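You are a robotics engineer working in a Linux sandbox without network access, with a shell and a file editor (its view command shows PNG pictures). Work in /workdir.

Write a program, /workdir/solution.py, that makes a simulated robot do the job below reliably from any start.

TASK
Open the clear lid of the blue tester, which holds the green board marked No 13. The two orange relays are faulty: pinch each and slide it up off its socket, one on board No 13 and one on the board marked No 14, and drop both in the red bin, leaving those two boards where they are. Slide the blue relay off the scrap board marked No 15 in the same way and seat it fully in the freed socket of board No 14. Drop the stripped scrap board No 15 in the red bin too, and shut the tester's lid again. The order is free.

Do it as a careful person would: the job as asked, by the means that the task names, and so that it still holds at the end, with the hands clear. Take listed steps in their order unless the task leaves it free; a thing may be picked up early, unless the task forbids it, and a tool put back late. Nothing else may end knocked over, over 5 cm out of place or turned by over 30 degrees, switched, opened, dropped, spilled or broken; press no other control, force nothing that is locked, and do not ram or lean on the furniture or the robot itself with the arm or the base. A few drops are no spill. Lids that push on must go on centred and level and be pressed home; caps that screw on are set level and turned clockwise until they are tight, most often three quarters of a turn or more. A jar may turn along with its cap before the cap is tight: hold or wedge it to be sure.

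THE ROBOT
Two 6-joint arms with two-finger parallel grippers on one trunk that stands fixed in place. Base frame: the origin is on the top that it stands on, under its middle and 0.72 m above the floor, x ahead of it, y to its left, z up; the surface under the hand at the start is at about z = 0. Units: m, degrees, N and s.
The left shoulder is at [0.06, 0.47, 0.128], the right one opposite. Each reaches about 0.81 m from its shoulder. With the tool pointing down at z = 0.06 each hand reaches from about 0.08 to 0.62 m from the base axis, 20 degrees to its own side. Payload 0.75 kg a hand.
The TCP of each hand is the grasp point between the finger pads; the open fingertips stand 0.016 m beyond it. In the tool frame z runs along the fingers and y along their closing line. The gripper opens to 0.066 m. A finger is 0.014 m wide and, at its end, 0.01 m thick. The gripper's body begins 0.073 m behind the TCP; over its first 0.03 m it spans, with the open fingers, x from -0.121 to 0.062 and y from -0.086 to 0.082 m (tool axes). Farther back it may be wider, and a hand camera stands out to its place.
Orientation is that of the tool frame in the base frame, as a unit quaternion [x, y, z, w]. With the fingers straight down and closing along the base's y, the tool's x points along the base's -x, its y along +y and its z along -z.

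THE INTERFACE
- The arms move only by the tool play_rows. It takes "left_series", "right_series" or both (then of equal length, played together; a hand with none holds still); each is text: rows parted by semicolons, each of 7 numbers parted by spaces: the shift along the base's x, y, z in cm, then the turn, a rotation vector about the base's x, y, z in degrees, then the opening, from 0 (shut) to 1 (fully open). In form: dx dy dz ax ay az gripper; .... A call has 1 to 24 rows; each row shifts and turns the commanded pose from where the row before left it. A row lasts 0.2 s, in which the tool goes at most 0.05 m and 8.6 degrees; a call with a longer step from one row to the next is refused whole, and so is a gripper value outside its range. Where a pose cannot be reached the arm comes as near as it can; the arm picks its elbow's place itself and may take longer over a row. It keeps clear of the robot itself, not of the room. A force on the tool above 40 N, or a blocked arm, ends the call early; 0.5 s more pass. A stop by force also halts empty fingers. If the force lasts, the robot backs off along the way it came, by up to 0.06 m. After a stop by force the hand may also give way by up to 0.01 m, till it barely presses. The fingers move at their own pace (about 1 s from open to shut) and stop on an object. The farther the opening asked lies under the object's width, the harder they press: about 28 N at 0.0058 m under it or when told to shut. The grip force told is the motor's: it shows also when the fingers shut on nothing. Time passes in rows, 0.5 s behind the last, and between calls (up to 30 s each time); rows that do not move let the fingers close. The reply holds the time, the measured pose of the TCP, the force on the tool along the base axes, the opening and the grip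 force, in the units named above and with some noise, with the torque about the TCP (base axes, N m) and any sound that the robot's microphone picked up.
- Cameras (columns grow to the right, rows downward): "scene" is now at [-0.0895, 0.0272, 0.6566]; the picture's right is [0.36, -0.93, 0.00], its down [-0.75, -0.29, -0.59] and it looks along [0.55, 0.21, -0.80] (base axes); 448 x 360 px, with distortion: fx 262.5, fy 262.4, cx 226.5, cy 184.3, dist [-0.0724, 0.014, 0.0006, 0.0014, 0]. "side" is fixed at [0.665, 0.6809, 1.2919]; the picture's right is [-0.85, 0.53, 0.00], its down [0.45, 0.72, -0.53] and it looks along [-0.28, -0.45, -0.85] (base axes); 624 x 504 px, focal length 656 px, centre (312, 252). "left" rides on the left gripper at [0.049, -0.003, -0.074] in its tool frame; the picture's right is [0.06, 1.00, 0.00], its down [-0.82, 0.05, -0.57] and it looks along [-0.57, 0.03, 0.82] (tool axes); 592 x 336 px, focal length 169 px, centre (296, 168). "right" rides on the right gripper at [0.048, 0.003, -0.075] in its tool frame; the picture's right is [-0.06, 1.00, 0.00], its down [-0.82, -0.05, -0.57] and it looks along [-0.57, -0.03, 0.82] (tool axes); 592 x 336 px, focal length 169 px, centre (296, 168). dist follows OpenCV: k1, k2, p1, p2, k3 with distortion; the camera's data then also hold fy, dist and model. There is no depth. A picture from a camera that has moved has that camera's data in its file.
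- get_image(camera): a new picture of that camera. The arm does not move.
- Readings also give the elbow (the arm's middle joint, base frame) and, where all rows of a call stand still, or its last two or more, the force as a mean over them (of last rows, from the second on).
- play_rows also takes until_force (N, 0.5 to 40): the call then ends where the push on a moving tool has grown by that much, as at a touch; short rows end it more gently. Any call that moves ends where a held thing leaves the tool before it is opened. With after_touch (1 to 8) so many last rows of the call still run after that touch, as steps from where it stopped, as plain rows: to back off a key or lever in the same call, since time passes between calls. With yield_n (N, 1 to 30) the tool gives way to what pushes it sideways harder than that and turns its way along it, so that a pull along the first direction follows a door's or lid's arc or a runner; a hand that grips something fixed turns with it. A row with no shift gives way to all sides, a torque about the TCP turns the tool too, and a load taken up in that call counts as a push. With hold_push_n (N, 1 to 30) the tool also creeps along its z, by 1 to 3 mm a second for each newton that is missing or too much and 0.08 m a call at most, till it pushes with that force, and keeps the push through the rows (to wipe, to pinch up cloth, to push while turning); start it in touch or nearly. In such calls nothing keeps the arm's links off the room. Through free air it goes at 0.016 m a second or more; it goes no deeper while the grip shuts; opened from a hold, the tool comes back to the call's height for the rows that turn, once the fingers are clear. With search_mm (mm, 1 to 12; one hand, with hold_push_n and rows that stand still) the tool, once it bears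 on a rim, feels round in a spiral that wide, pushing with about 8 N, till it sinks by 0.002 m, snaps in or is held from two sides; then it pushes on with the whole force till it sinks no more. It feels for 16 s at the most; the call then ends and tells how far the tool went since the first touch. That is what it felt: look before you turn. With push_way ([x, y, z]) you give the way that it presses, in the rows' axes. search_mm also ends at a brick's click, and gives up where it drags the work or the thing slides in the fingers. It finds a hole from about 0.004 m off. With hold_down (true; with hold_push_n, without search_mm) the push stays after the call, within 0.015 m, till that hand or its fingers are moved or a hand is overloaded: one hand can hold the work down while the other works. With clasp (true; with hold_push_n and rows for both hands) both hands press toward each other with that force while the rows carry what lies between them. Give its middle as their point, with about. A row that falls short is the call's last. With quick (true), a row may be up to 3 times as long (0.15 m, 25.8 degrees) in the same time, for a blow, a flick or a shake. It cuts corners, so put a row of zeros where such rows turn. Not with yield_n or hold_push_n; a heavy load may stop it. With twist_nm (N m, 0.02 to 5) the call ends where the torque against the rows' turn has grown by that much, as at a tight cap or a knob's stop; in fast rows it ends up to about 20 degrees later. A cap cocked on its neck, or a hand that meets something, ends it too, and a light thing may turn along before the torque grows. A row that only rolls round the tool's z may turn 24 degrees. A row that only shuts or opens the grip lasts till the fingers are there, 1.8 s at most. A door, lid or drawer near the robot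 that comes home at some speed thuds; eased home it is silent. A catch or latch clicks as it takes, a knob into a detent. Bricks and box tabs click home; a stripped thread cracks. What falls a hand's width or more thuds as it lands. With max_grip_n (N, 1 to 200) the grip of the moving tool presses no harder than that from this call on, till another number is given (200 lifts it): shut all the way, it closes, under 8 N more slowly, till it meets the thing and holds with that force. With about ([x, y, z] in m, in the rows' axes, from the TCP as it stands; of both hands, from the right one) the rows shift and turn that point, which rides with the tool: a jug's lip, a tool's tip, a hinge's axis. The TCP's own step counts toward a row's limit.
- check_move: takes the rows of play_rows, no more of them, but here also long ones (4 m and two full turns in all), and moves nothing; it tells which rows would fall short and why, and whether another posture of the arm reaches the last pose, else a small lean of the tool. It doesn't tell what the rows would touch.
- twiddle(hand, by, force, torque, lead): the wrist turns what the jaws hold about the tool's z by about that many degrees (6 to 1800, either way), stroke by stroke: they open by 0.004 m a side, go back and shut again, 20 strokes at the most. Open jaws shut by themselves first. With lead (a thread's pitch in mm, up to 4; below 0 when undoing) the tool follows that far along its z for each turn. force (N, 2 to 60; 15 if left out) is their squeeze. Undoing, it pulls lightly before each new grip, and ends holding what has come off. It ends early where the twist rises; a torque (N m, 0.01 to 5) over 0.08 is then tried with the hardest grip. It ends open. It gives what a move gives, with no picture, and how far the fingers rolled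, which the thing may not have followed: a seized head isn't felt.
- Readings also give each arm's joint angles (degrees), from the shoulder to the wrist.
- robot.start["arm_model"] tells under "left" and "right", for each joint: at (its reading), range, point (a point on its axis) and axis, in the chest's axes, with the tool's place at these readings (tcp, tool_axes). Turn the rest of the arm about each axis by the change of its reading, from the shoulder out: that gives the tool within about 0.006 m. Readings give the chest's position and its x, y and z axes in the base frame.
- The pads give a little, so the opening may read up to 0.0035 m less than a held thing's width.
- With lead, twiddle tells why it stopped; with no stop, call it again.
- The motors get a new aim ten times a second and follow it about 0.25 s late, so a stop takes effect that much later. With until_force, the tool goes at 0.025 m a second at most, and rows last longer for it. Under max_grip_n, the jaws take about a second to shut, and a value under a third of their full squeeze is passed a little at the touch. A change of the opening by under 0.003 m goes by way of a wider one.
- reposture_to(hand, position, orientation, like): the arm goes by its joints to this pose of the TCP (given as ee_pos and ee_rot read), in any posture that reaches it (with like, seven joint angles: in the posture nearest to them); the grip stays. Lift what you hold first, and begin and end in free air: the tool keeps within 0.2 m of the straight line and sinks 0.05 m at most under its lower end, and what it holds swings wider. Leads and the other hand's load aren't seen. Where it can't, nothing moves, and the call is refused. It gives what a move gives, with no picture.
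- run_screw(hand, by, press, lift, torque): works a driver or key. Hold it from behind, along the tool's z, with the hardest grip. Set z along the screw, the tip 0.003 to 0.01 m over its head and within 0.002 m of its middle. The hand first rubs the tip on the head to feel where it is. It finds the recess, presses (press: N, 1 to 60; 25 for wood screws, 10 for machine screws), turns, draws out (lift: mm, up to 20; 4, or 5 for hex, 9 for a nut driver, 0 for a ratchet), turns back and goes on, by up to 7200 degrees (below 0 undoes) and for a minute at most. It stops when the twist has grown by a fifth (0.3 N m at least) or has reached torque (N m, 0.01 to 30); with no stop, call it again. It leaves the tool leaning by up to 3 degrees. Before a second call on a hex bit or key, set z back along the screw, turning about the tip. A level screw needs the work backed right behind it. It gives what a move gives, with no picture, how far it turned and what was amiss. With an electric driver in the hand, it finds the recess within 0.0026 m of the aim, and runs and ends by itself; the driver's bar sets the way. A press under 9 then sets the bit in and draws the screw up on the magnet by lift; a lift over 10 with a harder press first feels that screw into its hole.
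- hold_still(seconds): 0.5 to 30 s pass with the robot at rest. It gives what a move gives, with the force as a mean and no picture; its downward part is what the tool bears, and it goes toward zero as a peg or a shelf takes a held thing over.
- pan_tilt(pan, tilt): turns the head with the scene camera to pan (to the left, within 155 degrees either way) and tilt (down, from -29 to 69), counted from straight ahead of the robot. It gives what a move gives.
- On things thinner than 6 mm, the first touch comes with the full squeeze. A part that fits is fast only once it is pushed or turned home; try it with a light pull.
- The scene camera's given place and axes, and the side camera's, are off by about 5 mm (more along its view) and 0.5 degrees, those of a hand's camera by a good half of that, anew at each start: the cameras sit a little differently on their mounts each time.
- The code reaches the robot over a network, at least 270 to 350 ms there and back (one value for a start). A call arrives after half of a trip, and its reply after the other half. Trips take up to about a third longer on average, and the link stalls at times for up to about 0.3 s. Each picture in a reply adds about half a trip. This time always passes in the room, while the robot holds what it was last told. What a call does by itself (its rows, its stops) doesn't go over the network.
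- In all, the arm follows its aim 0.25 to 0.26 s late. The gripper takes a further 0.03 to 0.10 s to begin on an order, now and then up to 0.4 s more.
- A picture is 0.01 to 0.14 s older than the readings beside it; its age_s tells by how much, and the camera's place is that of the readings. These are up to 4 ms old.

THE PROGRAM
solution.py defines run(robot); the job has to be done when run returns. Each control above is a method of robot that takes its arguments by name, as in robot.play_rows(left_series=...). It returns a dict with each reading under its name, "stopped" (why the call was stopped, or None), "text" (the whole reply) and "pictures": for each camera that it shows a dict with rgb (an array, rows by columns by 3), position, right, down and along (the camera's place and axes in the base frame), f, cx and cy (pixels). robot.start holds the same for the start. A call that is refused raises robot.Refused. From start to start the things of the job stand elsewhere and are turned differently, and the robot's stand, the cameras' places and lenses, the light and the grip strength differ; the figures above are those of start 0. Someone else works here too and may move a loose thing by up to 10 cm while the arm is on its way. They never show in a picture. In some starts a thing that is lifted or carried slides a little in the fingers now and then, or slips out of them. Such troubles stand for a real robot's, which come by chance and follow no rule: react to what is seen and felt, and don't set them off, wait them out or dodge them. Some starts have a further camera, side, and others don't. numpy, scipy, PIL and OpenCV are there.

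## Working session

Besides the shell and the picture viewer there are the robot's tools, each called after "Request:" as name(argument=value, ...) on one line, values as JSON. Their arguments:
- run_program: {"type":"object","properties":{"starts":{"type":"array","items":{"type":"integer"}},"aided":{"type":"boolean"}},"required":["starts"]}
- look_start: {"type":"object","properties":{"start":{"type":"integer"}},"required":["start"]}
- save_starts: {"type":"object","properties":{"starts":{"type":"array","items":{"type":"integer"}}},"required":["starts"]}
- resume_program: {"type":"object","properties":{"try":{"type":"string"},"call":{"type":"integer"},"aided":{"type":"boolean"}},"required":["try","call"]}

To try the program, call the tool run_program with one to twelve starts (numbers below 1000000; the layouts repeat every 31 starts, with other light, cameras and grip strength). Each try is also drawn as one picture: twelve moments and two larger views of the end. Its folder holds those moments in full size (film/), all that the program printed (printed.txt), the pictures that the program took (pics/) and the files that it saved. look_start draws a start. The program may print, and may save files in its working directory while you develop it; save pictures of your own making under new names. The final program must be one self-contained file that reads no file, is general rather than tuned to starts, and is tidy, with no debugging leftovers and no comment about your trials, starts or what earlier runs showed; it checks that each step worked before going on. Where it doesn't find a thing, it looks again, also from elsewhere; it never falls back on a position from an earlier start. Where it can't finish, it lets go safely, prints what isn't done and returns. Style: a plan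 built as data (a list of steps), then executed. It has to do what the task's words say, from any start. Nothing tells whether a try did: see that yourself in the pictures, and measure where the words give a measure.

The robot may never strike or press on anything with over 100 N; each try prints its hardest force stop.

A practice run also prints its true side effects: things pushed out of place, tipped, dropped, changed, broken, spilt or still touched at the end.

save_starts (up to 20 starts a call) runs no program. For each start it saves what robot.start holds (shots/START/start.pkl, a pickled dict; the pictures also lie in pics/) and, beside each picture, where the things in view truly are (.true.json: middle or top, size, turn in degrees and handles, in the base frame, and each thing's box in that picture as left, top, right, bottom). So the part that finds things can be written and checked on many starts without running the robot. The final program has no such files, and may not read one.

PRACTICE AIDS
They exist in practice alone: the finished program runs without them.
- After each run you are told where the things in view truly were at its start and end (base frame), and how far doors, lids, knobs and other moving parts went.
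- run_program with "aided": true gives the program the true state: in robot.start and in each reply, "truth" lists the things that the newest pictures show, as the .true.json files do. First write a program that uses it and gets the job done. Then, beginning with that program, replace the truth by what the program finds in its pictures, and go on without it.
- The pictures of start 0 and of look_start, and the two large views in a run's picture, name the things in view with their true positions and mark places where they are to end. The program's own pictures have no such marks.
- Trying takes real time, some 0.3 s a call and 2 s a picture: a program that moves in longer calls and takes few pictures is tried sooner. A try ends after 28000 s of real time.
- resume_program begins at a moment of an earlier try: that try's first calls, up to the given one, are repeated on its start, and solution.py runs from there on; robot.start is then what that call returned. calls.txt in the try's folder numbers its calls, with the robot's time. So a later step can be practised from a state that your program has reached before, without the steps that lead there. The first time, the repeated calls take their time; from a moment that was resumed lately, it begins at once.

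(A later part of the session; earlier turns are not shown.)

Request:
run_program(starts=[58,10,3,4,8,9,11,13], aided=true)

```text
start 58: the program ran to its end; ended at 910 s after 406 calls; force stops 0; side effects: none; picture: runs/022_start58/film.png
truly, at the start (base frame, m): tester lid middle [0.386, 0.47, 0.089], turned to -0.0 degrees (shut 0.0, open 85.0); relay middle [0.392, 0.522, 0.069], turned -90.0 degrees; reject bin middle [0.462, -0.004, 0.063], turned 94.0 degrees; relay middle [0.222, 0.252, 0.017], turned -90.0 degrees; relay middle [0.382, 0.252, 0.017], turned -90.0 degrees; relay socket of board No 14 top [0.222, 0.252, 0.002], turned -90.0 degrees; circuit board middle [0.38, 0.2, 0.01], turned -90.0 degrees; lid middle [0.43, -0.42, 0.236], turned -90.0 degrees; deionised water bottle middle [0.43, -0.42, 0.122], turned -90.0 degrees; tester power switch middle [0.267, 0.385, 0.071], turned to 0.0 degrees (shut 0.0, open 90.0); tester start button middle [0.267, 0.435, 0.061], slid to -0.0 (shut 0.0, open 0.004); circuit board middle [0.39, 0.47, 0.062], turned -90.0 degrees; board tester middle [0.355, 0.47, 0.035], turned -90.0 degrees; antistatic brush middle [0.27, -0.45, 0.018], turned -90.0 degrees; circuit board middle [0.435, -0.61, 0.064], turned -90.0 degrees; spare gripper jaw middle [0.26, -0.36, 0.006], turned -90.0 degrees
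truly, at the end (base frame, m): tester lid middle [0.386, 0.47, 0.089], turned to -0.0 degrees (shut 0.0, open 85.0); relay middle [0.392, 0.522, 0.069], turned -90.0 degrees; reject bin middle [0.462, -0.004, 0.063], turned 94.0 degrees; relay middle [0.416, -0.022, 0.019], turned -106.0 degrees; relay middle [0.222, 0.261, 0.017], turned -89.0 degrees; relay socket of board No 14 top [0.221, 0.261, 0.002], turned -89.0 degrees; circuit board middle [0.381, 0.198, 0.01], turned -90.0 degrees; lid middle [0.43, -0.42, 0.236], turned -90.0 degrees; tester power switch middle [0.267, 0.385, 0.071], turned to 0.0 degrees (shut 0.0, open 90.0); deionised water bottle middle [0.43, -0.42, 0.122], turned -90.0 degrees; tester start button middle [0.267, 0.435, 0.061], slid to -0.0 (shut 0.0, open 0.004); circuit board middle [0.22, 0.209, 0.01], turned -89.0 degrees; antistatic brush middle [0.27, -0.45, 0.018], turned -90.0 degrees; circuit board middle [0.435, -0.61, 0.064], turned -90.0 degrees; spare gripper jaw middle [0.26, -0.36, 0.006], turned -90.0 degrees; circuit board middle [0.39, 0.47, 0.062], turned -90.0 degrees
truly, parts that move: tester lid turns from 0 (shut) to 85 (open) degrees: -0 at the start, -0 to -0 on the way, -0 at the end; tester power switch turns from 0 (shut) to 90 (open) degrees: 0 at the start, 0 to 0 on the way, 0 at the end; tester start button slides from 0 (shut) to 4 (open) mm: -0 at the start, -0 to -0 on the way, -0 at the end; loader magazine door turns from 0 (shut) to 90 (open) degrees: 0 at the start, 0 to 0 on the way, 0 at the end
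#25   setback: stopped in row 10 (left hand): the held thing left the tool; the commanded pose is now the measured
#48   setback: stopped in row 1 (left hand): the held thing left the tool; the commanded pose is now the measured 
#95 REL 0.18 z0.08 [0.416, -0.022, 0.019]-106.0/0 [0.317, 0.253, 0.017]-145.0/3
#123 REL 0.15 z0.07 [0.416, -0.022, 0.019]-106.0/0 [0.284, 0.285, 0.018]1.0/87
#149   setback: stopped in row 15 (left hand): the held thing left the tool; the commanded pose is now the measured
#176   setback: stopped in row 18 (left hand): the held thing left the tool; the commanded pose is now the measured
#246   setback: the blue relay is no longer where it was seen
#349   setback: stopped in row 16 (left hand): the held thing left the tool; the commanded pose is now the measured
#406 All done.

start 10: the program ran to its end; ended at 269 s after 125 calls; force stops 0; side effects: none; picture: runs/022_start10/film.png
truly, at the start (base frame, m): tester lid middle [0.386, 0.42, 0.089], turned to -0.0 degrees (shut 0.0, open 85.0); relay middle [0.392, 0.472, 0.069], turned -90.0 degrees; reject bin middle [0.252, -0.057, 0.063], turned 90.0 degrees; relay middle [0.222, 0.202, 0.017], turned -90.0 degrees; relay middle [0.382, 0.202, 0.017], turned -90.0 degrees; relay socket of board No 14 top [0.222, 0.202, 0.002], turned -90.0 degrees; circuit board middle [0.38, 0.15, 0.01], turned -90.0 degrees; lid middle [0.43, -0.47, 0.236], turned -90.0 degrees; deionised water bottle middle [0.43, -0.47, 0.122], turned -90.0 degrees; tester power switch middle [0.267, 0.335, 0.071], turned to 0.0 degrees (shut 0.0, open 90.0); tester start button middle [0.267, 0.385, 0.061], slid to -0.0 (shut 0.0, open 0.004); circuit board middle [0.39, 0.42, 0.062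], turned -90.0 degrees; antistatic brush middle [0.27, -0.5, 0.018], turned -90.0 degrees; board tester middle [0.355, 0.42, 0.035], turned -90.0 degrees; spare gripper jaw middle [0.26, -0.41, 0.006], turned -90.0 degrees; circuit board middle [0.435, -0.66, 0.064], turned -90.0 degrees
truly, at the end (base frame, m): tester lid middle [0.386, 0.42, 0.089], turned to -0.0 degrees (shut 0.0, open 85.0); relay middle [0.392, 0.472, 0.069], turned -90.0 degrees; reject bin middle [0.252, -0.057, 0.063], turned 90.0 degrees; relay middle [0.214, -0.057, 0.019], turned -89.0 degrees; relay middle [0.223, 0.201, 0.017], turned -90.0 degrees; relay socket of board No 14 top [0.222, 0.201, 0.002], turned -90.0 degrees; circuit board middle [0.378, 0.149, 0.01], turned -89.0 degrees; lid middle [0.43, -0.47, 0.236], turned -90.0 degrees; tester power switch middle [0.267, 0.335, 0.071], turned to 0.0 degrees (shut 0.0, open 90.0); tester start button middle [0.267, 0.385, 0.061], slid to -0.0 (shut 0.0, open 0.004); deionised water bottle middle [0.43, -0.47, 0.122], turned -90.0 degrees; antistatic brush middle [0.27, -0.5, 0.018], turned -90.0 degrees; circuit board middle [0.39, 0.42, 0.062], turned -90.0 degrees; board tester middle [0.355, 0.42, 0.035], turned -90.0 degrees; spare gripper jaw middle [0.26, -0.41, 0.006], turned -90.0 degrees; circuit board middle [0.22, 0.149, 0.01], turned -90.0 degrees
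truly, parts that move: tester lid turns from 0 (shut) to 85 (open) degrees: -0 at the start, -0 to -0 on the way, -0 at the end; tester power switch turns from 0 (shut) to 90 (open) degrees: 0 at the start, 0 to 0 on the way, 0 at the end; tester start button slides from 0 (shut) to 4 (open) mm: -0 at the start, -0 to -0 on the way, -0 at the end
#51 REL 0.83 z0.06 [0.214, -0.057, 0.019]-89.0/0 [0.331, 0.196, 0.019]-89.0/11
#79 REL 0.05 z0.06 [0.214, -0.057, 0.019]-89.0/0 [0.213, 0.215, 0.023]-86.0/0
#125 All done.

start 3: the program ran to its end; ended at 301 s after 198 calls; force stops 0; side effects: blue relay is still touched; picture: runs/022_start3/film.png
truly, at the start (base frame, m): tester lid middle [0.386, 0.47, 0.089], turned to -0.0 degrees (shut 0.0, open 85.0); relay middle [0.392, 0.522, 0.069], turned -90.0 degrees; reject bin middle [0.369, 0.017, 0.063], turned -92.0 degrees; relay middle [0.222, 0.252, 0.017], turned -90.0 degrees; relay middle [0.382, 0.252, 0.017], turned -90.0 degrees; relay socket of board No 14 top [0.222, 0.252, 0.002], turned -90.0 degrees; circuit board middle [0.38, 0.2, 0.01], turned -90.0 degrees; lid middle [0.43, -0.42, 0.236], turned -90.0 degrees; deionised water bottle middle [0.43, -0.42, 0.122], turned -90.0 degrees; tester power switch middle [0.267, 0.385, 0.071], turned to 0.0 degrees (shut 0.0, open 90.0); antistatic brush middle [0.27, -0.45, 0.018], turned -90.0 degrees; tester start button middle [0.267, 0.435, 0.061], slid to -0.0 (shut 0.0, open 0.004); circuit board middle [0.435, -0.61, 0.064], turned -90.0 degrees; spare gripper jaw middle [0.26, -0.36, 0.006], turned -90.0 degrees; circuit board middle [0.475, -0.61, 0.064], turned -90.0 degrees; circuit board middle [0.515, -0.61, 0.064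], turned -90.0 degrees
truly, at the end (base frame, m): tester lid middle [0.386, 0.47, 0.089], turned to -0.0 degrees (shut 0.0, open 85.0); relay middle [0.392, 0.522, 0.069], turned -90.0 degrees; reject bin middle [0.369, 0.017, 0.063], turned -92.0 degrees; relay middle [0.315, 0.014, 0.019], turned -96.0 degrees; relay middle [0.145, 0.312, 0.054], turned 173.0 degrees; relay socket of board No 14 top [0.222, 0.252, 0.002], turned -90.0 degrees; circuit board middle [0.379, 0.2, 0.01], turned -90.0 degrees; tester power switch middle [0.267, 0.385, 0.071], turned to 0.0 degrees (shut 0.0, open 90.0); circuit board middle [0.22, 0.2, 0.01], turned -90.0 degrees; lid middle [0.43, -0.42, 0.236], turned -90.0 degrees; tester start button middle [0.267, 0.435, 0.061], slid to -0.0 (shut 0.0, open 0.004); deionised water bottle middle [0.43, -0.42, 0.122], turned -90.0 degrees; board tester middle [0.355, 0.47, 0.035], turned -90.0 degrees; circuit board middle [0.39, 0.47, 0.062], turned -90.0 degrees; antistatic brush middle [0.27, -0.45, 0.018], turned -90.0 degrees; circuit board middle [0.435, -0.61, 0.064], turned -90.0 degrees
truly, parts that move: tester lid turns from 0 (shut) to 85 (open) degrees: -0 at the start, -0 to -0 on the way, -0 at the end; tester power switch turns from 0 (shut) to 90 (open) degrees: 0 at the start, 0 to 0 on the way, 0 at the end; tester start button slides from 0 (shut) to 4 (open) mm: -0 at the start, -0 to -0 on the way, -0 at the end
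ed
#117   setback: it found no way there; nothing moved
#117   setback: it found no way there; nothing moved
#117   setback: it found no way there; nothing moved
#117   setback: it found no way there; nothing moved
#117   setback: it found no way there; nothing moved
#117   setback: it found no way there; nothing moved
#117   setback: it found no way there; nothing moved
#117   setback: it found no way there; nothing moved
#117   setback: it found no way there; nothing moved
#117   setback: it found no way there; nothing moved
#117   setback: it found no way there; nothing moved
#117   setback: it found no way there; nothing moved
#117   setback: it found no way there; nothing moved
#117   setback: it found no way there; nothing moved
#117   setback: it found no way there; nothing moved
#117   setback: it found no way there; nothing moved
#117   setback: it found no way there; nothing moved
#117   setback: it found no way there; nothing moved
#117   setback: it found no way there; nothing moved
#117   setback: it found no way there; nothing moved
#117   setback: it found no way there; nothing moved
#117   setback: it found no way there; nothing moved
#117   setback: it found no way there; nothing moved
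#117   setback: it found no way there; nothing moved
#117   setback: it found no way there; nothing moved
#117   setback: it found no way there; nothing moved
#117   setback: it found no way there; nothing moved
#117   setback: it found no way there; nothing moved
#117   setback: it found no way there; nothing moved
#117   setback: it found no way there; nothing moved
#117   setback: it found no way there; nothing moved
#117   setback: it found no way there; nothing moved
#117   setback: it found no way there; nothing moved
#117   setback: it found no way there; nothing moved
#117   setback: it found no way there; nothing moved
#117   setback: it found no way there; nothing moved
#117   setback: it found no way there; nothing moved
#117   setback: it found no way there; nothing moved
#117   setback: it found no way there; nothing moved
#117   setback: it found no way there; nothing moved
#117   setback: it found no way there; nothing moved
#117   setback: it found no way there; nothing moved
#117   setback: it found no way there; nothing moved
#117   setback: it found no way there; nothing moved
#117   setback: it found no way there; nothing moved
#117 Not done: seat the blue relay on board No 14; see that the blue relay is still seated; take the hand clear

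start 4: the program ran to its end; ended at 286 s after 128 calls; force stops 0; side effects: none; picture: runs/022_start4/film.png
truly, at the start (base frame, m): tester lid middle [0.386, 0.47, 0.089], turned to -0.0 degrees (shut 0.0, open 85.0); relay middle [0.392, 0.522, 0.069], turned -90.0 degrees; reject bin middle [0.416, -0.004, 0.063], turned -88.0 degrees; relay middle [0.222, 0.252, 0.017], turned -90.0 degrees; relay middle [0.382, 0.252, 0.017], turned -90.0 degrees; relay socket of board No 14 top [0.222, 0.252, 0.002], turned -90.0 degrees; circuit board middle [0.38, 0.2, 0.01], turned -90.0 degrees; lid middle [0.43, -0.42, 0.236], turned -90.0 degrees; deionised water bottle middle [0.43, -0.42, 0.122], turned -90.0 degrees; tester power switch middle [0.267, 0.385, 0.071], turned to 0.0 degrees (shut 0.0, open 90.0); tester start button middle [0.267, 0.435, 0.061], slid to -0.0 (shut 0.0, open 0.004); antistatic brush middle [0.27, -0.45, 0.018], turned -90.0 degrees; circuit board middle [0.435, -0.61, 0.064], turned -90.0 degrees; circuit board middle [0.39, 0.47, 0.062], turned -90.0 degrees; spare gripper jaw middle [0.26, -0.36, 0.006], turned -90.0 degrees; board tester middle [0.355, 0.47, 0.035], turned -90.0 degrees
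truly, at the end (base frame, m): tester lid middle [0.386, 0.47, 0.089], turned to -0.0 degrees (shut 0.0, open 85.0); relay middle [0.392, 0.522, 0.069], turned -90.0 degrees; reject bin middle [0.416, -0.005, 0.063], turned -87.0 degrees; relay middle [0.372, -0.036, 0.019], turned -95.0 degrees; relay middle [0.223, 0.25, 0.017], turned -90.0 degrees; relay socket of board No 14 top [0.222, 0.251, 0.002], turned -90.0 degrees; circuit board middle [0.379, 0.2, 0.01], turned -90.0 degrees; lid middle [0.43, -0.42, 0.236], turned -90.0 degrees; tester power switch middle [0.267, 0.385, 0.071], turned to 0.0 degrees (shut 0.0, open 90.0); deionised water bottle middle [0.43, -0.42, 0.122], turned -90.0 degrees; tester start button middle [0.267, 0.435, 0.061], slid to -0.0 (shut 0.0, open 0.004); antistatic brush middle [0.27, -0.45, 0.018], turned -90.0 degrees; circuit board middle [0.22, 0.199, 0.01], turned -90.0 degrees; circuit board middle [0.435, -0.61, 0.064], turned -90.0 degrees; spare gripper jaw middle [0.26, -0.36, 0.006], turned -90.0 degrees; circuit board middle [0.39, 0.47, 0.062], turned -90.0 degrees
truly, parts that move: tester lid turns from 0 (shut) to 85 (open) degrees: -0 at the start, -0 to -0 on the way, -0 at the end; tester power switch turns from 0 (shut) to 90 (open) degrees: 0 at the start, 0 to 0 on the way, 0 at the end; tester start button slides from 0 (shut) to 4 (open) mm: -0 at the start, -0 to -0 on the way, -0 at the end; loader magazine door turns from 0 (shut) to 90 (open) degrees: 0 at the start, 0 to 0 on the way, 0 at the end
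#52 REL 0.83 z0.05 [0.372, -0.036, 0.019]-95.0/0 [0.347, 0.268, 0.022]-43.0/11
#82 REL 0.69 z0.07 [0.372, -0.036, 0.019]-95.0/0 [0.316, 0.259, 0.017]-177.0/5
#128 All done.

start 8: the program ran to its end; ended at 321 s after 131 calls; force stops 0; side effects: none; picture: runs/022_start8/film.png
truly, at the start (base frame, m): tester lid middle [0.386, 0.47, 0.089], turned to -0.0 degrees (shut 0.0, open 85.0); relay middle [0.392, 0.522, 0.069], turned -90.0 degrees; reject bin middle [0.358, 0.017, 0.063], turned 94.0 degrees; relay middle [0.222, 0.252, 0.017], turned -90.0 degrees; relay middle [0.382, 0.252, 0.017], turned -90.0 degrees; relay socket of board No 14 top [0.222, 0.252, 0.002], turned -90.0 degrees; circuit board middle [0.38, 0.2, 0.01], turned -90.0 degrees; lid middle [0.43, -0.42, 0.236], turned -90.0 degrees; tester power switch middle [0.267, 0.385, 0.071], turned to 0.0 degrees (shut 0.0, open 90.0); deionised water bottle middle [0.43, -0.42, 0.122], turned -90.0 degrees; tester start button middle [0.267, 0.435, 0.061], slid to -0.0 (shut 0.0, open 0.004); antistatic brush middle [0.27, -0.45, 0.018], turned -90.0 degrees; circuit board middle [0.39, 0.47, 0.062], turned -90.0 degrees; circuit board middle [0.435, -0.61, 0.064], turned -90.0 degrees; board tester middle [0.355, 0.47, 0.035], turned -90.0 degrees; spare gripper jaw middle [0.26, -0.36, 0.006], turned -90.0 degrees
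truly, at the end (base frame, m): tester lid middle [0.386, 0.47, 0.089], turned to -0.0 degrees (shut 0.0, open 85.0); relay middle [0.392, 0.522, 0.069], turned -90.0 degrees; reject bin middle [0.358, 0.017, 0.063], turned 94.0 degrees; relay middle [0.324, -0.03, 0.019], turned -81.0 degrees; relay middle [0.223, 0.251, 0.017], turned -89.0 degrees; relay socket of board No 14 top [0.222, 0.251, 0.002], turned -90.0 degrees; circuit board middle [0.38, 0.202, 0.01], turned -89.0 degrees; lid middle [0.43, -0.42, 0.236], turned -90.0 degrees; tester power switch middle [0.267, 0.385, 0.071], turned to 0.0 degrees (shut 0.0, open 90.0); deionised water bottle middle [0.43, -0.42, 0.122], turned -90.0 degrees; tester start button middle [0.267, 0.435, 0.061], slid to -0.0 (shut 0.0, open 0.004); antistatic brush middle [0.27, -0.45, 0.018], turned -90.0 degrees; circuit board middle [0.22, 0.199, 0.01], turned -90.0 degrees; circuit board middle [0.435, -0.61, 0.064], turned -90.0 degrees; spare gripper jaw middle [0.26, -0.36, 0.006], turned -90.0 degrees; circuit board middle [0.39, 0.47, 0.062], turned -90.0 degrees
truly, parts that move: tester lid turns from 0 (shut) to 85 (open) degrees: -0 at the start, -0 to -0 on the way, -0 at the end; tester power switch turns from 0 (shut) to 90 (open) degrees: 0 at the start, 0 to 0 on the way, 0 at the end; tester start button slides from 0 (shut) to 4 (open) mm: -0 at the start, -0 to -0 on the way, -0 at the end; top pedestal drawer slides from 0 (shut) to 455 (open) mm: 0 at the start, 0 to 0 on the way, 0 at the end
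#54 REL 0.95 z0.06 [0.324, -0.03, 0.019]-81.0/0 [0.397, 0.228, 0.022]-127.0/6
#82 REL 0.02 z0.07 [0.324, -0.03, 0.019]-81.0/0 [0.234, 0.294, 0.019]134.0/9
#131 All done.

start 9: the program ran to its end; ended at 333 s after 150 calls; force stops 0; side effects: none; picture: runs/022_start9/film.png
truly, at the start (base frame, m): tester lid middle [0.386, 0.42, 0.089], turned to -0.0 degrees (shut 0.0, open 85.0); relay middle [0.392, 0.472, 0.069], turned -90.0 degrees; reject bin middle [0.354, -0.062, 0.063], turned 91.0 degrees; relay middle [0.222, 0.202, 0.017], turned -90.0 degrees; relay middle [0.382, 0.202, 0.017], turned -90.0 degrees; relay socket of board No 14 top [0.222, 0.202, 0.002], turned -90.0 degrees; circuit board middle [0.38, 0.15, 0.01], turned -90.0 degrees; lid middle [0.43, -0.47, 0.236], turned -90.0 degrees; deionised water bottle middle [0.43, -0.47, 0.122], turned -90.0 degrees; antistatic brush middle [0.27, -0.5, 0.018], turned -90.0 degrees; tester power switch middle [0.267, 0.335, 0.071], turned to 0.0 degrees (shut 0.0, open 90.0); tester start button middle [0.267, 0.385, 0.061], slid to -0.0 (shut 0.0, open 0.004); spare gripper jaw middle [0.26, -0.41, 0.006], turned -90.0 degrees; circuit board middle [0.435, -0.66, 0.064], turned -90.0 degrees; stock bin middle [0.315, -0.245, 0.063], turned -90.0 degrees; relay middle [0.29, -0.271, 0.019], turned -92.0 degrees
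truly, at the end (base frame, m): tester lid middle [0.386, 0.42, 0.089], turned to -0.0 degrees (shut 0.0, open 85.0); relay middle [0.392, 0.472, 0.069], turned -90.0 degrees; reject bin middle [0.354, -0.062, 0.063], turned 91.0 degrees; relay middle [0.312, -0.087, 0.019], turned -79.0 degrees; relay middle [0.222, 0.202, 0.017], turned -90.0 degrees; relay socket of board No 14 top [0.221, 0.202, 0.002], turned -90.0 degrees; circuit board middle [0.38, 0.15, 0.01], turned -90.0 degrees; lid middle [0.43, -0.47, 0.236], turned -90.0 degrees; tester power switch middle [0.267, 0.335, 0.071], turned to 0.0 degrees (shut 0.0, open 90.0); tester start button middle [0.267, 0.385, 0.061], slid to -0.0 (shut 0.0, open 0.004); deionised water bottle middle [0.43, -0.47, 0.122], turned -90.0 degrees; antistatic brush middle [0.27, -0.5, 0.018], turned -90.0 degrees; circuit board middle [0.39, 0.42, 0.062], turned -90.0 degrees; board tester middle [0.355, 0.42, 0.035], turned -90.0 degrees; spare gripper jaw middle [0.26, -0.41, 0.006], turned -90.0 degrees; circuit board middle [0.219, 0.15, 0.01], turned -90.0 degrees
truly, parts that move: tester lid turns from 0 (shut) to 85 (open) degrees: -0 at the start, -0 to -0 on the way, -0 at the end; tester power switch turns from 0 (shut) to 90 (open) degrees: 0 at the start, 0 to 0 on the way, 0 at the end; tester start button slides from 0 (shut) to 4 (open) mm: -0 at the start, -0 to -0 on the way, -0 at the end
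#25   setback: stopped in row 14 (left hand): the held thing left the tool; the commanded pose is now the measured
#74 REL 0.11 z0.08 [0.312, -0.087, 0.019]-79.0/0 [0.211, 0.209, 0.021]-176.0/10
#103 REL 0.59 z0.06 [0.312, -0.087, 0.019]-79.0/0 [0.331, 0.224, 0.017]159.0/0
#150 All done.

start 11: the program ran to its end; ended at 281 s after 126 calls; force stops 0; side effects: none; picture: runs/022_start11/film.png
truly, at the start (base frame, m): tester lid middle [0.386, 0.42, 0.089], turned to -0.0 degrees (shut 0.0, open 85.0); relay middle [0.392, 0.472, 0.069], turned -90.0 degrees; reject bin middle [0.407, -0.046, 0.063], turned 74.0 degrees; relay middle [0.222, 0.202, 0.017], turned -90.0 degrees; relay middle [0.382, 0.202, 0.017], turned -90.0 degrees; relay socket of board No 14 top [0.222, 0.202, 0.002], turned -90.0 degrees; circuit board middle [0.38, 0.15, 0.01], turned -90.0 degrees; lid middle [0.43, -0.47, 0.236], turned -90.0 degrees; deionised water bottle middle [0.43, -0.47, 0.122], turned -90.0 degrees; tester power switch middle [0.267, 0.335, 0.071], turned to 0.0 degrees (shut 0.0, open 90.0); tester start button middle [0.267, 0.385, 0.061], slid to -0.0 (shut 0.0, open 0.004); circuit board middle [0.39, 0.42, 0.062], turned -90.0 degrees; board tester middle [0.355, 0.42, 0.035], turned -90.0 degrees; antistatic brush middle [0.27, -0.5, 0.018], turned -90.0 degrees; spare gripper jaw middle [0.26, -0.41, 0.006], turned -90.0 degrees; circuit board middle [0.435, -0.66, 0.064], turned -90.0 degrees
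truly, at the end (base frame, m): tester lid middle [0.386, 0.42, 0.089], turned to -0.0 degrees (shut 0.0, open 85.0); relay middle [0.392, 0.472, 0.069], turned -90.0 degrees; reject bin middle [0.407, -0.046, 0.063], turned 74.0 degrees; relay middle [0.377, -0.041, 0.019], turned -93.0 degrees; relay middle [0.223, 0.2, 0.017], turned -90.0 degrees; relay socket of board No 14 top [0.222, 0.201, 0.002], turned -90.0 degrees; circuit board middle [0.381, 0.148, 0.01], turned -90.0 degrees; lid middle [0.43, -0.47, 0.236], turned -90.0 degrees; tester power switch middle [0.267, 0.335, 0.071], turned to 0.0 degrees (shut 0.0, open 90.0); tester start button middle [0.267, 0.385, 0.061], slid to -0.0 (shut 0.0, open 0.004); deionised water bottle middle [0.43, -0.47, 0.122], turned -90.0 degrees; antistatic brush middle [0.27, -0.5, 0.018], turned -90.0 degrees; circuit board middle [0.39, 0.42, 0.062], turned -90.0 degrees; board tester middle [0.355, 0.42, 0.035], turned -90.0 degrees; spare gripper jaw middle [0.26, -0.41, 0.006], turned -90.0 degrees; circuit board middle [0.22, 0.149, 0.01], turned -90.0 degrees
truly, parts that move: tester lid turns from 0 (shut) to 85 (open) degrees: -0 at the start, -0 to -0 on the way, -0 at the end; tester power switch turns from 0 (shut) to 90 (open) degrees: 0 at the start, 0 to 0 on the way, 0 at the end; tester start button slides from 0 (shut) to 4 (open) mm: -0 at the start, -0 to -0 on the way, -0 at the end; loader magazine door turns from 0 (shut) to 90 (open) degrees: 0 at the start, 0 to 0 on the way, 0 at the end
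#53 REL 0.28 z0.06 [0.377, -0.041, 0.019]-93.0/0 [0.274, 0.203, 0.019]-47.0/9
#82 REL 0.62 z0.06 [0.377, -0.041, 0.019]-93.0/0 [0.315, 0.205, 0.016]-14.0/4
#126 All done.

start 13: the program ran to its end; ended at 273 s after 122 calls; force stops 0; side effects: none; picture: runs/022_start13/film.png
truly, at the start (base frame, m): tester lid middle [0.386, 0.42, 0.089], turned to -0.0 degrees (shut 0.0, open 85.0); relay middle [0.392, 0.472, 0.069], turned -90.0 degrees; reject bin middle [0.235, -0.061, 0.063], turned 91.0 degrees; relay middle [0.222, 0.202, 0.017], turned -90.0 degrees; relay middle [0.382, 0.202, 0.017], turned -90.0 degrees; relay socket of board No 14 top [0.222, 0.202, 0.002], turned -90.0 degrees; circuit board middle [0.38, 0.15, 0.01], turned -90.0 degrees; lid middle [0.43, -0.47, 0.236], turned -90.0 degrees; deionised water bottle middle [0.43, -0.47, 0.122], turned -90.0 degrees; tester start button middle [0.267, 0.385, 0.061], slid to -0.0 (shut 0.0, open 0.004); tester power switch middle [0.267, 0.335, 0.071], turned to 0.0 degrees (shut 0.0, open 90.0); circuit board middle [0.39, 0.42, 0.062], turned -90.0 degrees; board tester middle [0.355, 0.42, 0.035], turned -90.0 degrees; antistatic brush middle [0.27, -0.5, 0.018], turned -90.0 degrees; spare gripper jaw middle [0.26, -0.41, 0.006], turned -90.0 degrees; circuit board middle [0.435, -0.66, 0.064], turned -90.0 degrees
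truly, at the end (base frame, m): tester lid middle [0.386, 0.42, 0.089], turned to -0.0 degrees (shut 0.0, open 85.0); relay middle [0.392, 0.472, 0.069], turned -90.0 degrees; reject bin middle [0.235, -0.061, 0.063], turned 91.0 degrees; relay middle [0.197, -0.063, 0.019], turned -82.0 degrees; relay middle [0.223, 0.2, 0.017], turned -90.0 degrees; relay socket of board No 14 top [0.223, 0.201, 0.002], turned -91.0 degrees; circuit board middle [0.38, 0.149, 0.01], turned -90.0 degrees; lid middle [0.43, -0.47, 0.236], turned -90.0 degrees; tester power switch middle [0.267, 0.335, 0.071], turned to 0.0 degrees (shut 0.0, open 90.0); tester start button middle [0.267, 0.385, 0.061], slid to -0.0 (shut 0.0, open 0.004); deionised water bottle middle [0.43, -0.47, 0.122], turned -90.0 degrees; antistatic brush middle [0.27, -0.5, 0.018], turned -90.0 degrees; circuit board middle [0.39, 0.42, 0.062], turned -90.0 degrees; board tester middle [0.355, 0.42, 0.035], turned -90.0 degrees; spare gripper jaw middle [0.26, -0.41, 0.006], turned -90.0 degrees; circuit board middle [0.22, 0.149, 0.01], turned -91.0 degrees
truly, parts that move: tester lid turns from 0 (shut) to 85 (open) degrees: -0 at the start, -0 to -0 on the way, -0 at the end; tester start button slides from 0 (shut) to 4 (open) mm: -0 at the start, -0 to -0 on the way, -0 at the end; tester power switch turns from 0 (shut) to 90 (open) degrees: 0 at the start, 0 to 0 on the way, 0 at the end
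#52 REL 0.33 z0.06 [0.197, -0.063, 0.019]-82.0/0 [0.292, 0.196, 0.016]-53.0/2
#80 REL 0.37 z0.07 [0.197, -0.063, 0.019]-82.0/0 [0.291, 0.199, 0.016]-46.0/3
#122 All done.
```

```bash
cd /workdir && wc -l src/*.py && cat src/a_head.py && cat src/c_arm.py
```

```text
   84 src/a_head.py
  404 src/b_vision.py
  175 src/c_arm.py
  633 src/d_job.py
   43 src/z_dev.py
   36 src/z_drop.py
   34 src/z_exp.py
 1409 total
"""Relay repair at the tester bench, done with the left arm.

Lengths are in metres, angles in degrees and poses are 4x4 matrices in the base frame. The scene
camera tells roughly where things lie; the hand camera measures each one just before it is touched.
"""
import itertools

import cv2
import numpy as np
from scipy.ndimage import binary_erosion, binary_fill_holes, map_coordinates
from scipy.spatial import cKDTree
from scipy.spatial.transform import Rotation

# Shapes. A board's frame lies under its middle, with y along it toward the relay's socket.
BOARD_HALF = np.array([0.059, 0.079])
BOARD_TOP = 0.0016
BOARD_DOTS = 0.001 * np.array([
    (-34.3, 58.4), (-41.2, 45.8), (1.8, 24.7), (37.2, 22.9), (34.5, 21.5), (-25.4, 20.9),
    (26.5, 19.1), (-31.6, 16.4), (0.4, 15.5), (-17.4, 14.6), (22.1, 14.0), (-11.8, 12.3),
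    (-53.9, 12.0), (15.2, 11.6), (36.1, 11.1), (-6.2, 5.6), (-6.9, 2.3), (10.9, -0.2),
    (-10.5, -0.6), (17.1, -0.7), (5.3, -7.6), (-19.5, -9.4), (-11.6, -9.5), (-53.0, -9.7),
    (22.1, -10.7), (15.3, -11.2), (3.8, -12.5), (-0.8, -16.6), (8.8, -17.3), (-51.3, -17.7),
    (-26.0, -18.6), (-3.0, -20.0), (23.6, -22.5), (16.0, -24.6), (42.3, -29.1), (30.4, -30.9),
    (-19.2, -31.0), (14.0, -32.1), (25.2, -32.7), (-16.7, -34.1), (32.7, -34.3), (41.6, -34.3),
    (29.1, -39.1), (-18.6, -39.7), (-50.7, -39.8), (12.2, -40.2), (-26.0, -41.5), (-10.5, -41.7),
    (21.9, -41.8), (-35.2, -42.1), (47.7, -45.1), (-1.1, -45.7), (-50.2, -47.4), (-25.6, -49.7),
    (-37.4, -50.3), (14.8, -50.3), (4.6, -50.9), (-14.5, -51.4), (24.7, -51.7), (40.9, -52.2),
    (-47.6, -56.3), (26.7, -61.0), (35.0, -61.8), (17.4, -62.4), (-3.9, -62.8), (-35.8, -63.6),
    (42.7, -64.3), (-28.3, -64.7), (-11.8, -66.5), (-53.9, -68.3), (26.5, -71.4), (-21.5, -71.8),
    (46.2, -72.3), (-35.4, -72.9), (-45.9, -74.1), (-3.3, -75.4), (-28.1, -75.4), (6.9, -76.0)])
BOARD_PADS = np.array([(-0.055, -0.075), (-0.055, 0.075), (0.055, -0.075), (0.055, 0.075)])
CAPACITORS = [(-0.044, 0.0045, 0.022), (-0.044, -0.025, 0.022), (0.039, -0.012, 0.022)]
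CAPACITOR_HALF = np.array([0.007, 0.007, 0.011])
SOCKET_DEPTH = 0.006
CORNERS = np.array(list(itertools.product((-1, 1), repeat=3)))
RELAY_HALF = np.array([0.025, 0.016, 0.015])
RELAY_SEAT = np.array([0.002, 0.052, 0.0166])
RELAY = [CORNERS * RELAY_HALF]
RELAY_FOOT = RELAY[0][::2]
RELAY_LABEL = np.stack(np.mgrid[-42:43, -26:27, 30:31], -1)[:, :, 0] * 0.0005
BIN_HALF, BIN_RIM = np.array([0.1175, 0.075]), 0.125
BIN = [CORNERS * half + middle for half, middle in (
    ((0.1175, 0.075, 0.0325), (0, 0, 0.0325)), ((0.002, 0.075, 0.0625), (-0.1155, 0, 0.0625)),
    ((0.1175, 0.002, 0.0625), (0, -0.073, 0.0625)), ((0.1175, 0.002, 0.0625), (0, 0.073, 0.0625)))]
BIN_MOUTH = [np.array([(x, y, z) for x, z in ((-0.1175, 0.125), (0.1175, 0.125), (0.1175, 0.065))
                       for y in (-0.075, 0.075)])]

# The tester, in the frame of the board that it holds.
CRADLE_HEIGHT = 0.052
HINGE = np.array([0.081, 0.0, 0.012])
BAR, BAR_HALF = np.array([-0.063, 0.0, 0.080]), 0.03
LID_OPEN = 83

# The gripper, in the tool's frame.
JAW_SPAN, PAD_MIDDLE = 0.066, 0.004
OPEN_FINGERS = [np.array([(0.0091, 0.033, 0.0155), (-0.0006, 0.033, 0.0153), (-0.006, 0.033, -0.0195),
                          (0.0145, 0.0475, -0.0095)]) * (1, side, 1) for side in (-1, 1)]

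# Boxes (lowest corner, highest corner) round things, for keeping clear of them.
FINGER_BOXES = [((-0.003, 0, 0), (0.011, 0.01, 0.016)), ((-0.007, 0, -0.025), (0.018, 0.02, 0)),
                ((-0.02, 0, -0.073), (0.028, 0.042, -0.025))]
PALM_BOXES = [((-0.035, -0.086, -0.11), (0.035, 0.086, -0.073)), ((-0.121, -0.025, -0.11), (0.07, 0.025, -0.073))]
BENCH_BOX = ((-2, -2, -1), (2, 2, 0))
BOARD_BOX = ((*-BOARD_HALF, 0), (*BOARD_HALF, BOARD_TOP))
CAPACITOR_BOXES = [((-0.051, -0.032, 0), (-0.037, 0.012, 0.024)), ((0.033, -0.018, 0), (0.045, 0.008, 0.024))]
RELAY_BOX = (-RELAY_HALF, RELAY_HALF)
TESTER_BOXES = [((-0.16, -0.115, -0.052), (0.09, 0.115, 0.001)), ((-0.145, -0.107, 0), (-0.1, -0.013, 0.032))]
LID_BOXES = [((-0.024, -0.105, -0.079), (0.144, 0.105, -0.02)), ((-0.005, -0.04, -0.02), (0.005, 0.04, 0.005))]
BIN_BOX = ((*-BIN_HALF - 0.005, 0), (*BIN_HALF + 0.005, BIN_RIM + 0.012))
MARGIN = 0.012
TRAVEL_HEIGHT, CARRY_HEIGHT = 0.19, 0.068
# How far a gripped thing is lifted straight up, and how far it may slide down in the fingers.
LIFT, SAG = 0.04, 0.012
JOINT_ROOM = (4, 4, 4, 22, 4, 22)

# The part of the bench within the left arm's reach, a place clear of it, and places from which to search it.
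WORK_MIDDLE, WORK_HALF = np.array([0.33, 0.25]), (0.25, 0.45)
ASIDE = (0.22, 0.3, 0.3)
LOOKOUTS = [(x, y) for y in (0.15, 0.3, 0.45, 0.0) for x in (0.22, 0.35)]
# Spots on which a thing may be put down, and the room that it needs there to be gripped again.
SPOTS = np.mgrid[0.14:0.45:0.02, 0.05:0.35:0.015, 0:1].reshape(3, -1).T
ELBOW_ROOM = ((-0.035, -0.04, 0), (0.025, 0.04, 0.03))

TRIES = 8


# ---------------------------------------------------------------- the arm

class Setback(Exception):
    """A step did not go as planned; it may be tried again."""


class Impasse(Setback):
    """A step cannot be done, and trying again will not help."""


class Arm:
    """The left arm, steered in true poses despite its soft joints and its offset readings."""

    def __init__(self, robot):
        self.robot = robot
        model, chest = robot.start["arm_model"]["left"], np.array(robot.start["chest position"])
        self.real = norm(model["axis"], axis=1) > 0.5
        self.axes = np.array(model["axis"])[self.real]
        self.axes /= norm(self.axes, axis=1, keepdims=True)
        self.points = np.array(model["point"])[self.real] + chest
        self.low, self.high = np.array(model["range"])[self.real].T
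        self.home_joints = np.array(model["at"])[self.real]
        self.home = frame(model["tcp"] + chest,
                          Rotation.from_matrix(np.transpose(model["tool_axes"])).as_rotvec(degrees=True))
        # By how much each joint's command must lead it when it turns forward (row 0) or back (row 1).
        self.lead = np.array([[0.15, 0.0, 0.05, 0.15, 0.2, 0.2], [-0.15, -1.7, -0.75, -0.15, -0.2, -0.3]])
        # What the readings lack of the true pose, as last seen.
        self.tilt, self.rise = np.eye(3), 0.0
        self.jaws, self.command = 1.0, None
        self.note(robot.start)

    def note(self, reply):
        self.read = frame(reply["left_ee_pos"], Rotation.from_quat(reply["left_ee_rot"]).as_rotvec(degrees=True))
        self.angles, self.opening = list(reply["left_joint angles"]), reply["left_opening"]
        return reply

    @property
    def tool(self):
        pose = moved(self.read, (0, 0, self.rise))
        pose[:3, :3] = self.tilt @ pose[:3, :3]
        return pose

    def as_read(self, tool):
        pose = moved(tool, (0, 0, -self.rise))
        pose[:3, :3] = self.tilt.T @ pose[:3, :3]
        return pose

    def forward(self, joints):
        """The tool's pose at these joint angles, and how it changes with each (per radian)."""
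        pose, axes, points = np.eye(4), [], []
        for axis, point, change in zip(self.axes, self.points, joints - self.home_joints):
            axes.append(pose[:3, :3] @ axis)
            points.append(placed(pose, point))
            pose = pose @ frame(point, axis * change) @ frame(-point)
        pose = pose @ self.home
        return pose, np.hstack([np.cross(axes, pose[:3, 3] - np.array(points)), axes]).T

    def solve(self, goal, joints):
        """The joint angles near these that give a pose."""
        for _ in range(30):
            pose, slope = self.forward(joints)
            error = np.r_[goal[:3, 3] - pose[:3, 3], np.radians(turn_of(goal @ inv(pose)))]
            if norm(error) < 1e-5:
                return joints
            change = np.degrees(np.linalg.solve(slope.T @ slope + 1e-6 * np.eye(6), slope.T @ error))
            joints = joints + change * min(1, 15 / np.abs(change).max())
        raise Setback("a pose is out of reach")

    def route(self, tools, step):
        """The joint angles on the straight way from here through these poses."""
        path = [self.solve(self.read, np.array(self.angles)[self.real])]
        for pose in between([self.read, *map(self.as_read, tools)], step):
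            path.append(self.solve(pose, path[-1]))

    def strain(self, *tools):
        """By how many degrees the way through these poses comes too near a joint's end or flips the wrist."""
        try:
            path = self.route(tools, 0.03)
        except Setback:
            return np.inf
        excess = (np.maximum(self.low - path, path - self.high) + JOINT_ROOM).max(1).clip(0)
        return max(excess.max() - excess[0], excess[-1], np.abs(np.diff(path, axis=0)).max() - 25)

    def eased(self, tool):
        """The pose, with the wrist tipped toward the shoulder as far as it takes to reach it."""
        shoulder, elbow, wrist = self.points[[1, 2, 4]]
        reach = norm(elbow - shoulder) + norm(wrist - elbow) - 0.02
        axis = np.cross((0, 0, 1), shoulder - tool[:3, 3])
        for lean in range(0, 50, 2):
            tipped = frame(tool[:3, 3], lean * axis / norm(axis)) @ moved(tool, -tool[:3, 3])
            if norm(placed(self.as_read(tipped) @ inv(self.home), wrist) - shoulder) < reach:
                break
        return tipped

    def raised(self, tool, height=TRAVEL_HEIGHT):
        return self.eased(moved(tool, (0, 0, max(0, height - tool[2, 3]))))

    def fingers(self, jaws):
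        """Solids that make up the fingers, in the tool's frame."""
        return [(lattice(box) + (0, jaws * JAW_SPAN / 2, 0)) * (1, side, 1) for box in FINGER_BOXES for side in (-1, 1)]

    def body(self, jaws):
        """Points of the gripper, in the tool's frame."""
        return np.vstack([*self.fingers(jaws), lattice(*PALM_BOXES)])

    def play(self, commands, **options):
        """Sends commanded poses as rows."""
        commands = list(between([self.command, *commands], 0.045))
        for start in range(0, len(commands), 24):
            rows, last, self.command = [], self.command, None
            for command in commands[start:start + 24]:
                row = [*(100 * (command - last)[:3, 3]), *turn_of(command @ inv(last)), self.jaws]
                rows.append(" ".join(f"{value:.4f}" for value in row))
                last = command
            reply = self.note(self.robot.play_rows(left_series="; ".join(rows), **options))
            if reply["stopped"]:
                raise Setback(reply["stopped"])
            if "out of reach" in reply["text"] or apart(self.read, last)[0] > 0.05:
                raise Setback("the arm fell short of its aim")
            self.command = last
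            if self.jaws == 0 and self.empty:
                raise Setback("the fingers are empty")

    @property
    def empty(self):
        return self.opening < 0.004

    def anchor(self, anew=False):
        """Rows are relative, so the commanded pose must be known exactly: sets it if it isn't, or anew."""
        if anew or self.command is None:
            here, self.command = self.read if self.command is None else self.command, None
            self.note(self.robot.reposture_to(hand="left", position=here[:3, 3].tolist(), like=self.angles,
                                              orientation=Rotation.from_matrix(here[:3, :3]).as_quat().tolist()))
            self.command = here

    def glide(self, *tools, step=0.03, free=True):
        """Moves straight through these poses. Free of contact, it learns the leads from where it ends."""
        self.anchor()
        path = self.route(tools, step)
        if (np.maximum(self.low - path, path - self.high)[1:] > 0).any():
            raise Setback("a joint would pass its end")
        ways = np.clip(np.diff(path, axis=0) / 0.03, -1, 1)
        middle, half = self.lead.mean(0), (self.lead[0] - self.lead[1]) / 2
        aims = [path[0] + ways[0] * half, *(path[1:] + ways * half), *[path[-1] + ways[-1] * half] * 2, path[-1]]
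        self.play([self.forward(aim + middle)[0] for aim in aims])
        if free:
            short = np.clip(path[-1] - self.solve(self.read, path[-1]), -1, 1)
            self.lead += 0.6 * short * [ways[-1] == 1, ways[-1] == -1]
            self.lead = np.array([self.lead.max(0).clip(-0.8, 0.8), self.lead.min(0).clip(-3.5, 0.3)])

    def settle(self, tool, within=0.0015, step=0.01):
        """Goes to a pose and corrects until the readings agree with it."""
        for _ in range(4):
            self.glide(tool, step=step)
            distance, angle = apart(self.tool, tool)
            if distance < within and angle < 1:
                return

    def way_to(self, tool, height=TRAVEL_HEIGHT):
        """Poses that lead up, across and down to this one, unwinding the wrist on the way if need be."""
        start, end = self.raised(self.tool, height), self.raised(tool, height)
        unwound = self.eased(pointing((start + end)[:3, 3] / 2, spin=-45))
        return min([start, end, self.eased(tool)], [start, unwound, end, self.eased(tool)],
                   key=lambda way: self.strain(*way))

    def travel(self, tool, height=TRAVEL_HEIGHT):
        self.glide(*self.way_to(tool, height))

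    def grip(self, jaws, force=200):
        self.anchor()
        self.jaws = jaws
        self.play([self.command] * 2, max_grip_n=force)
```

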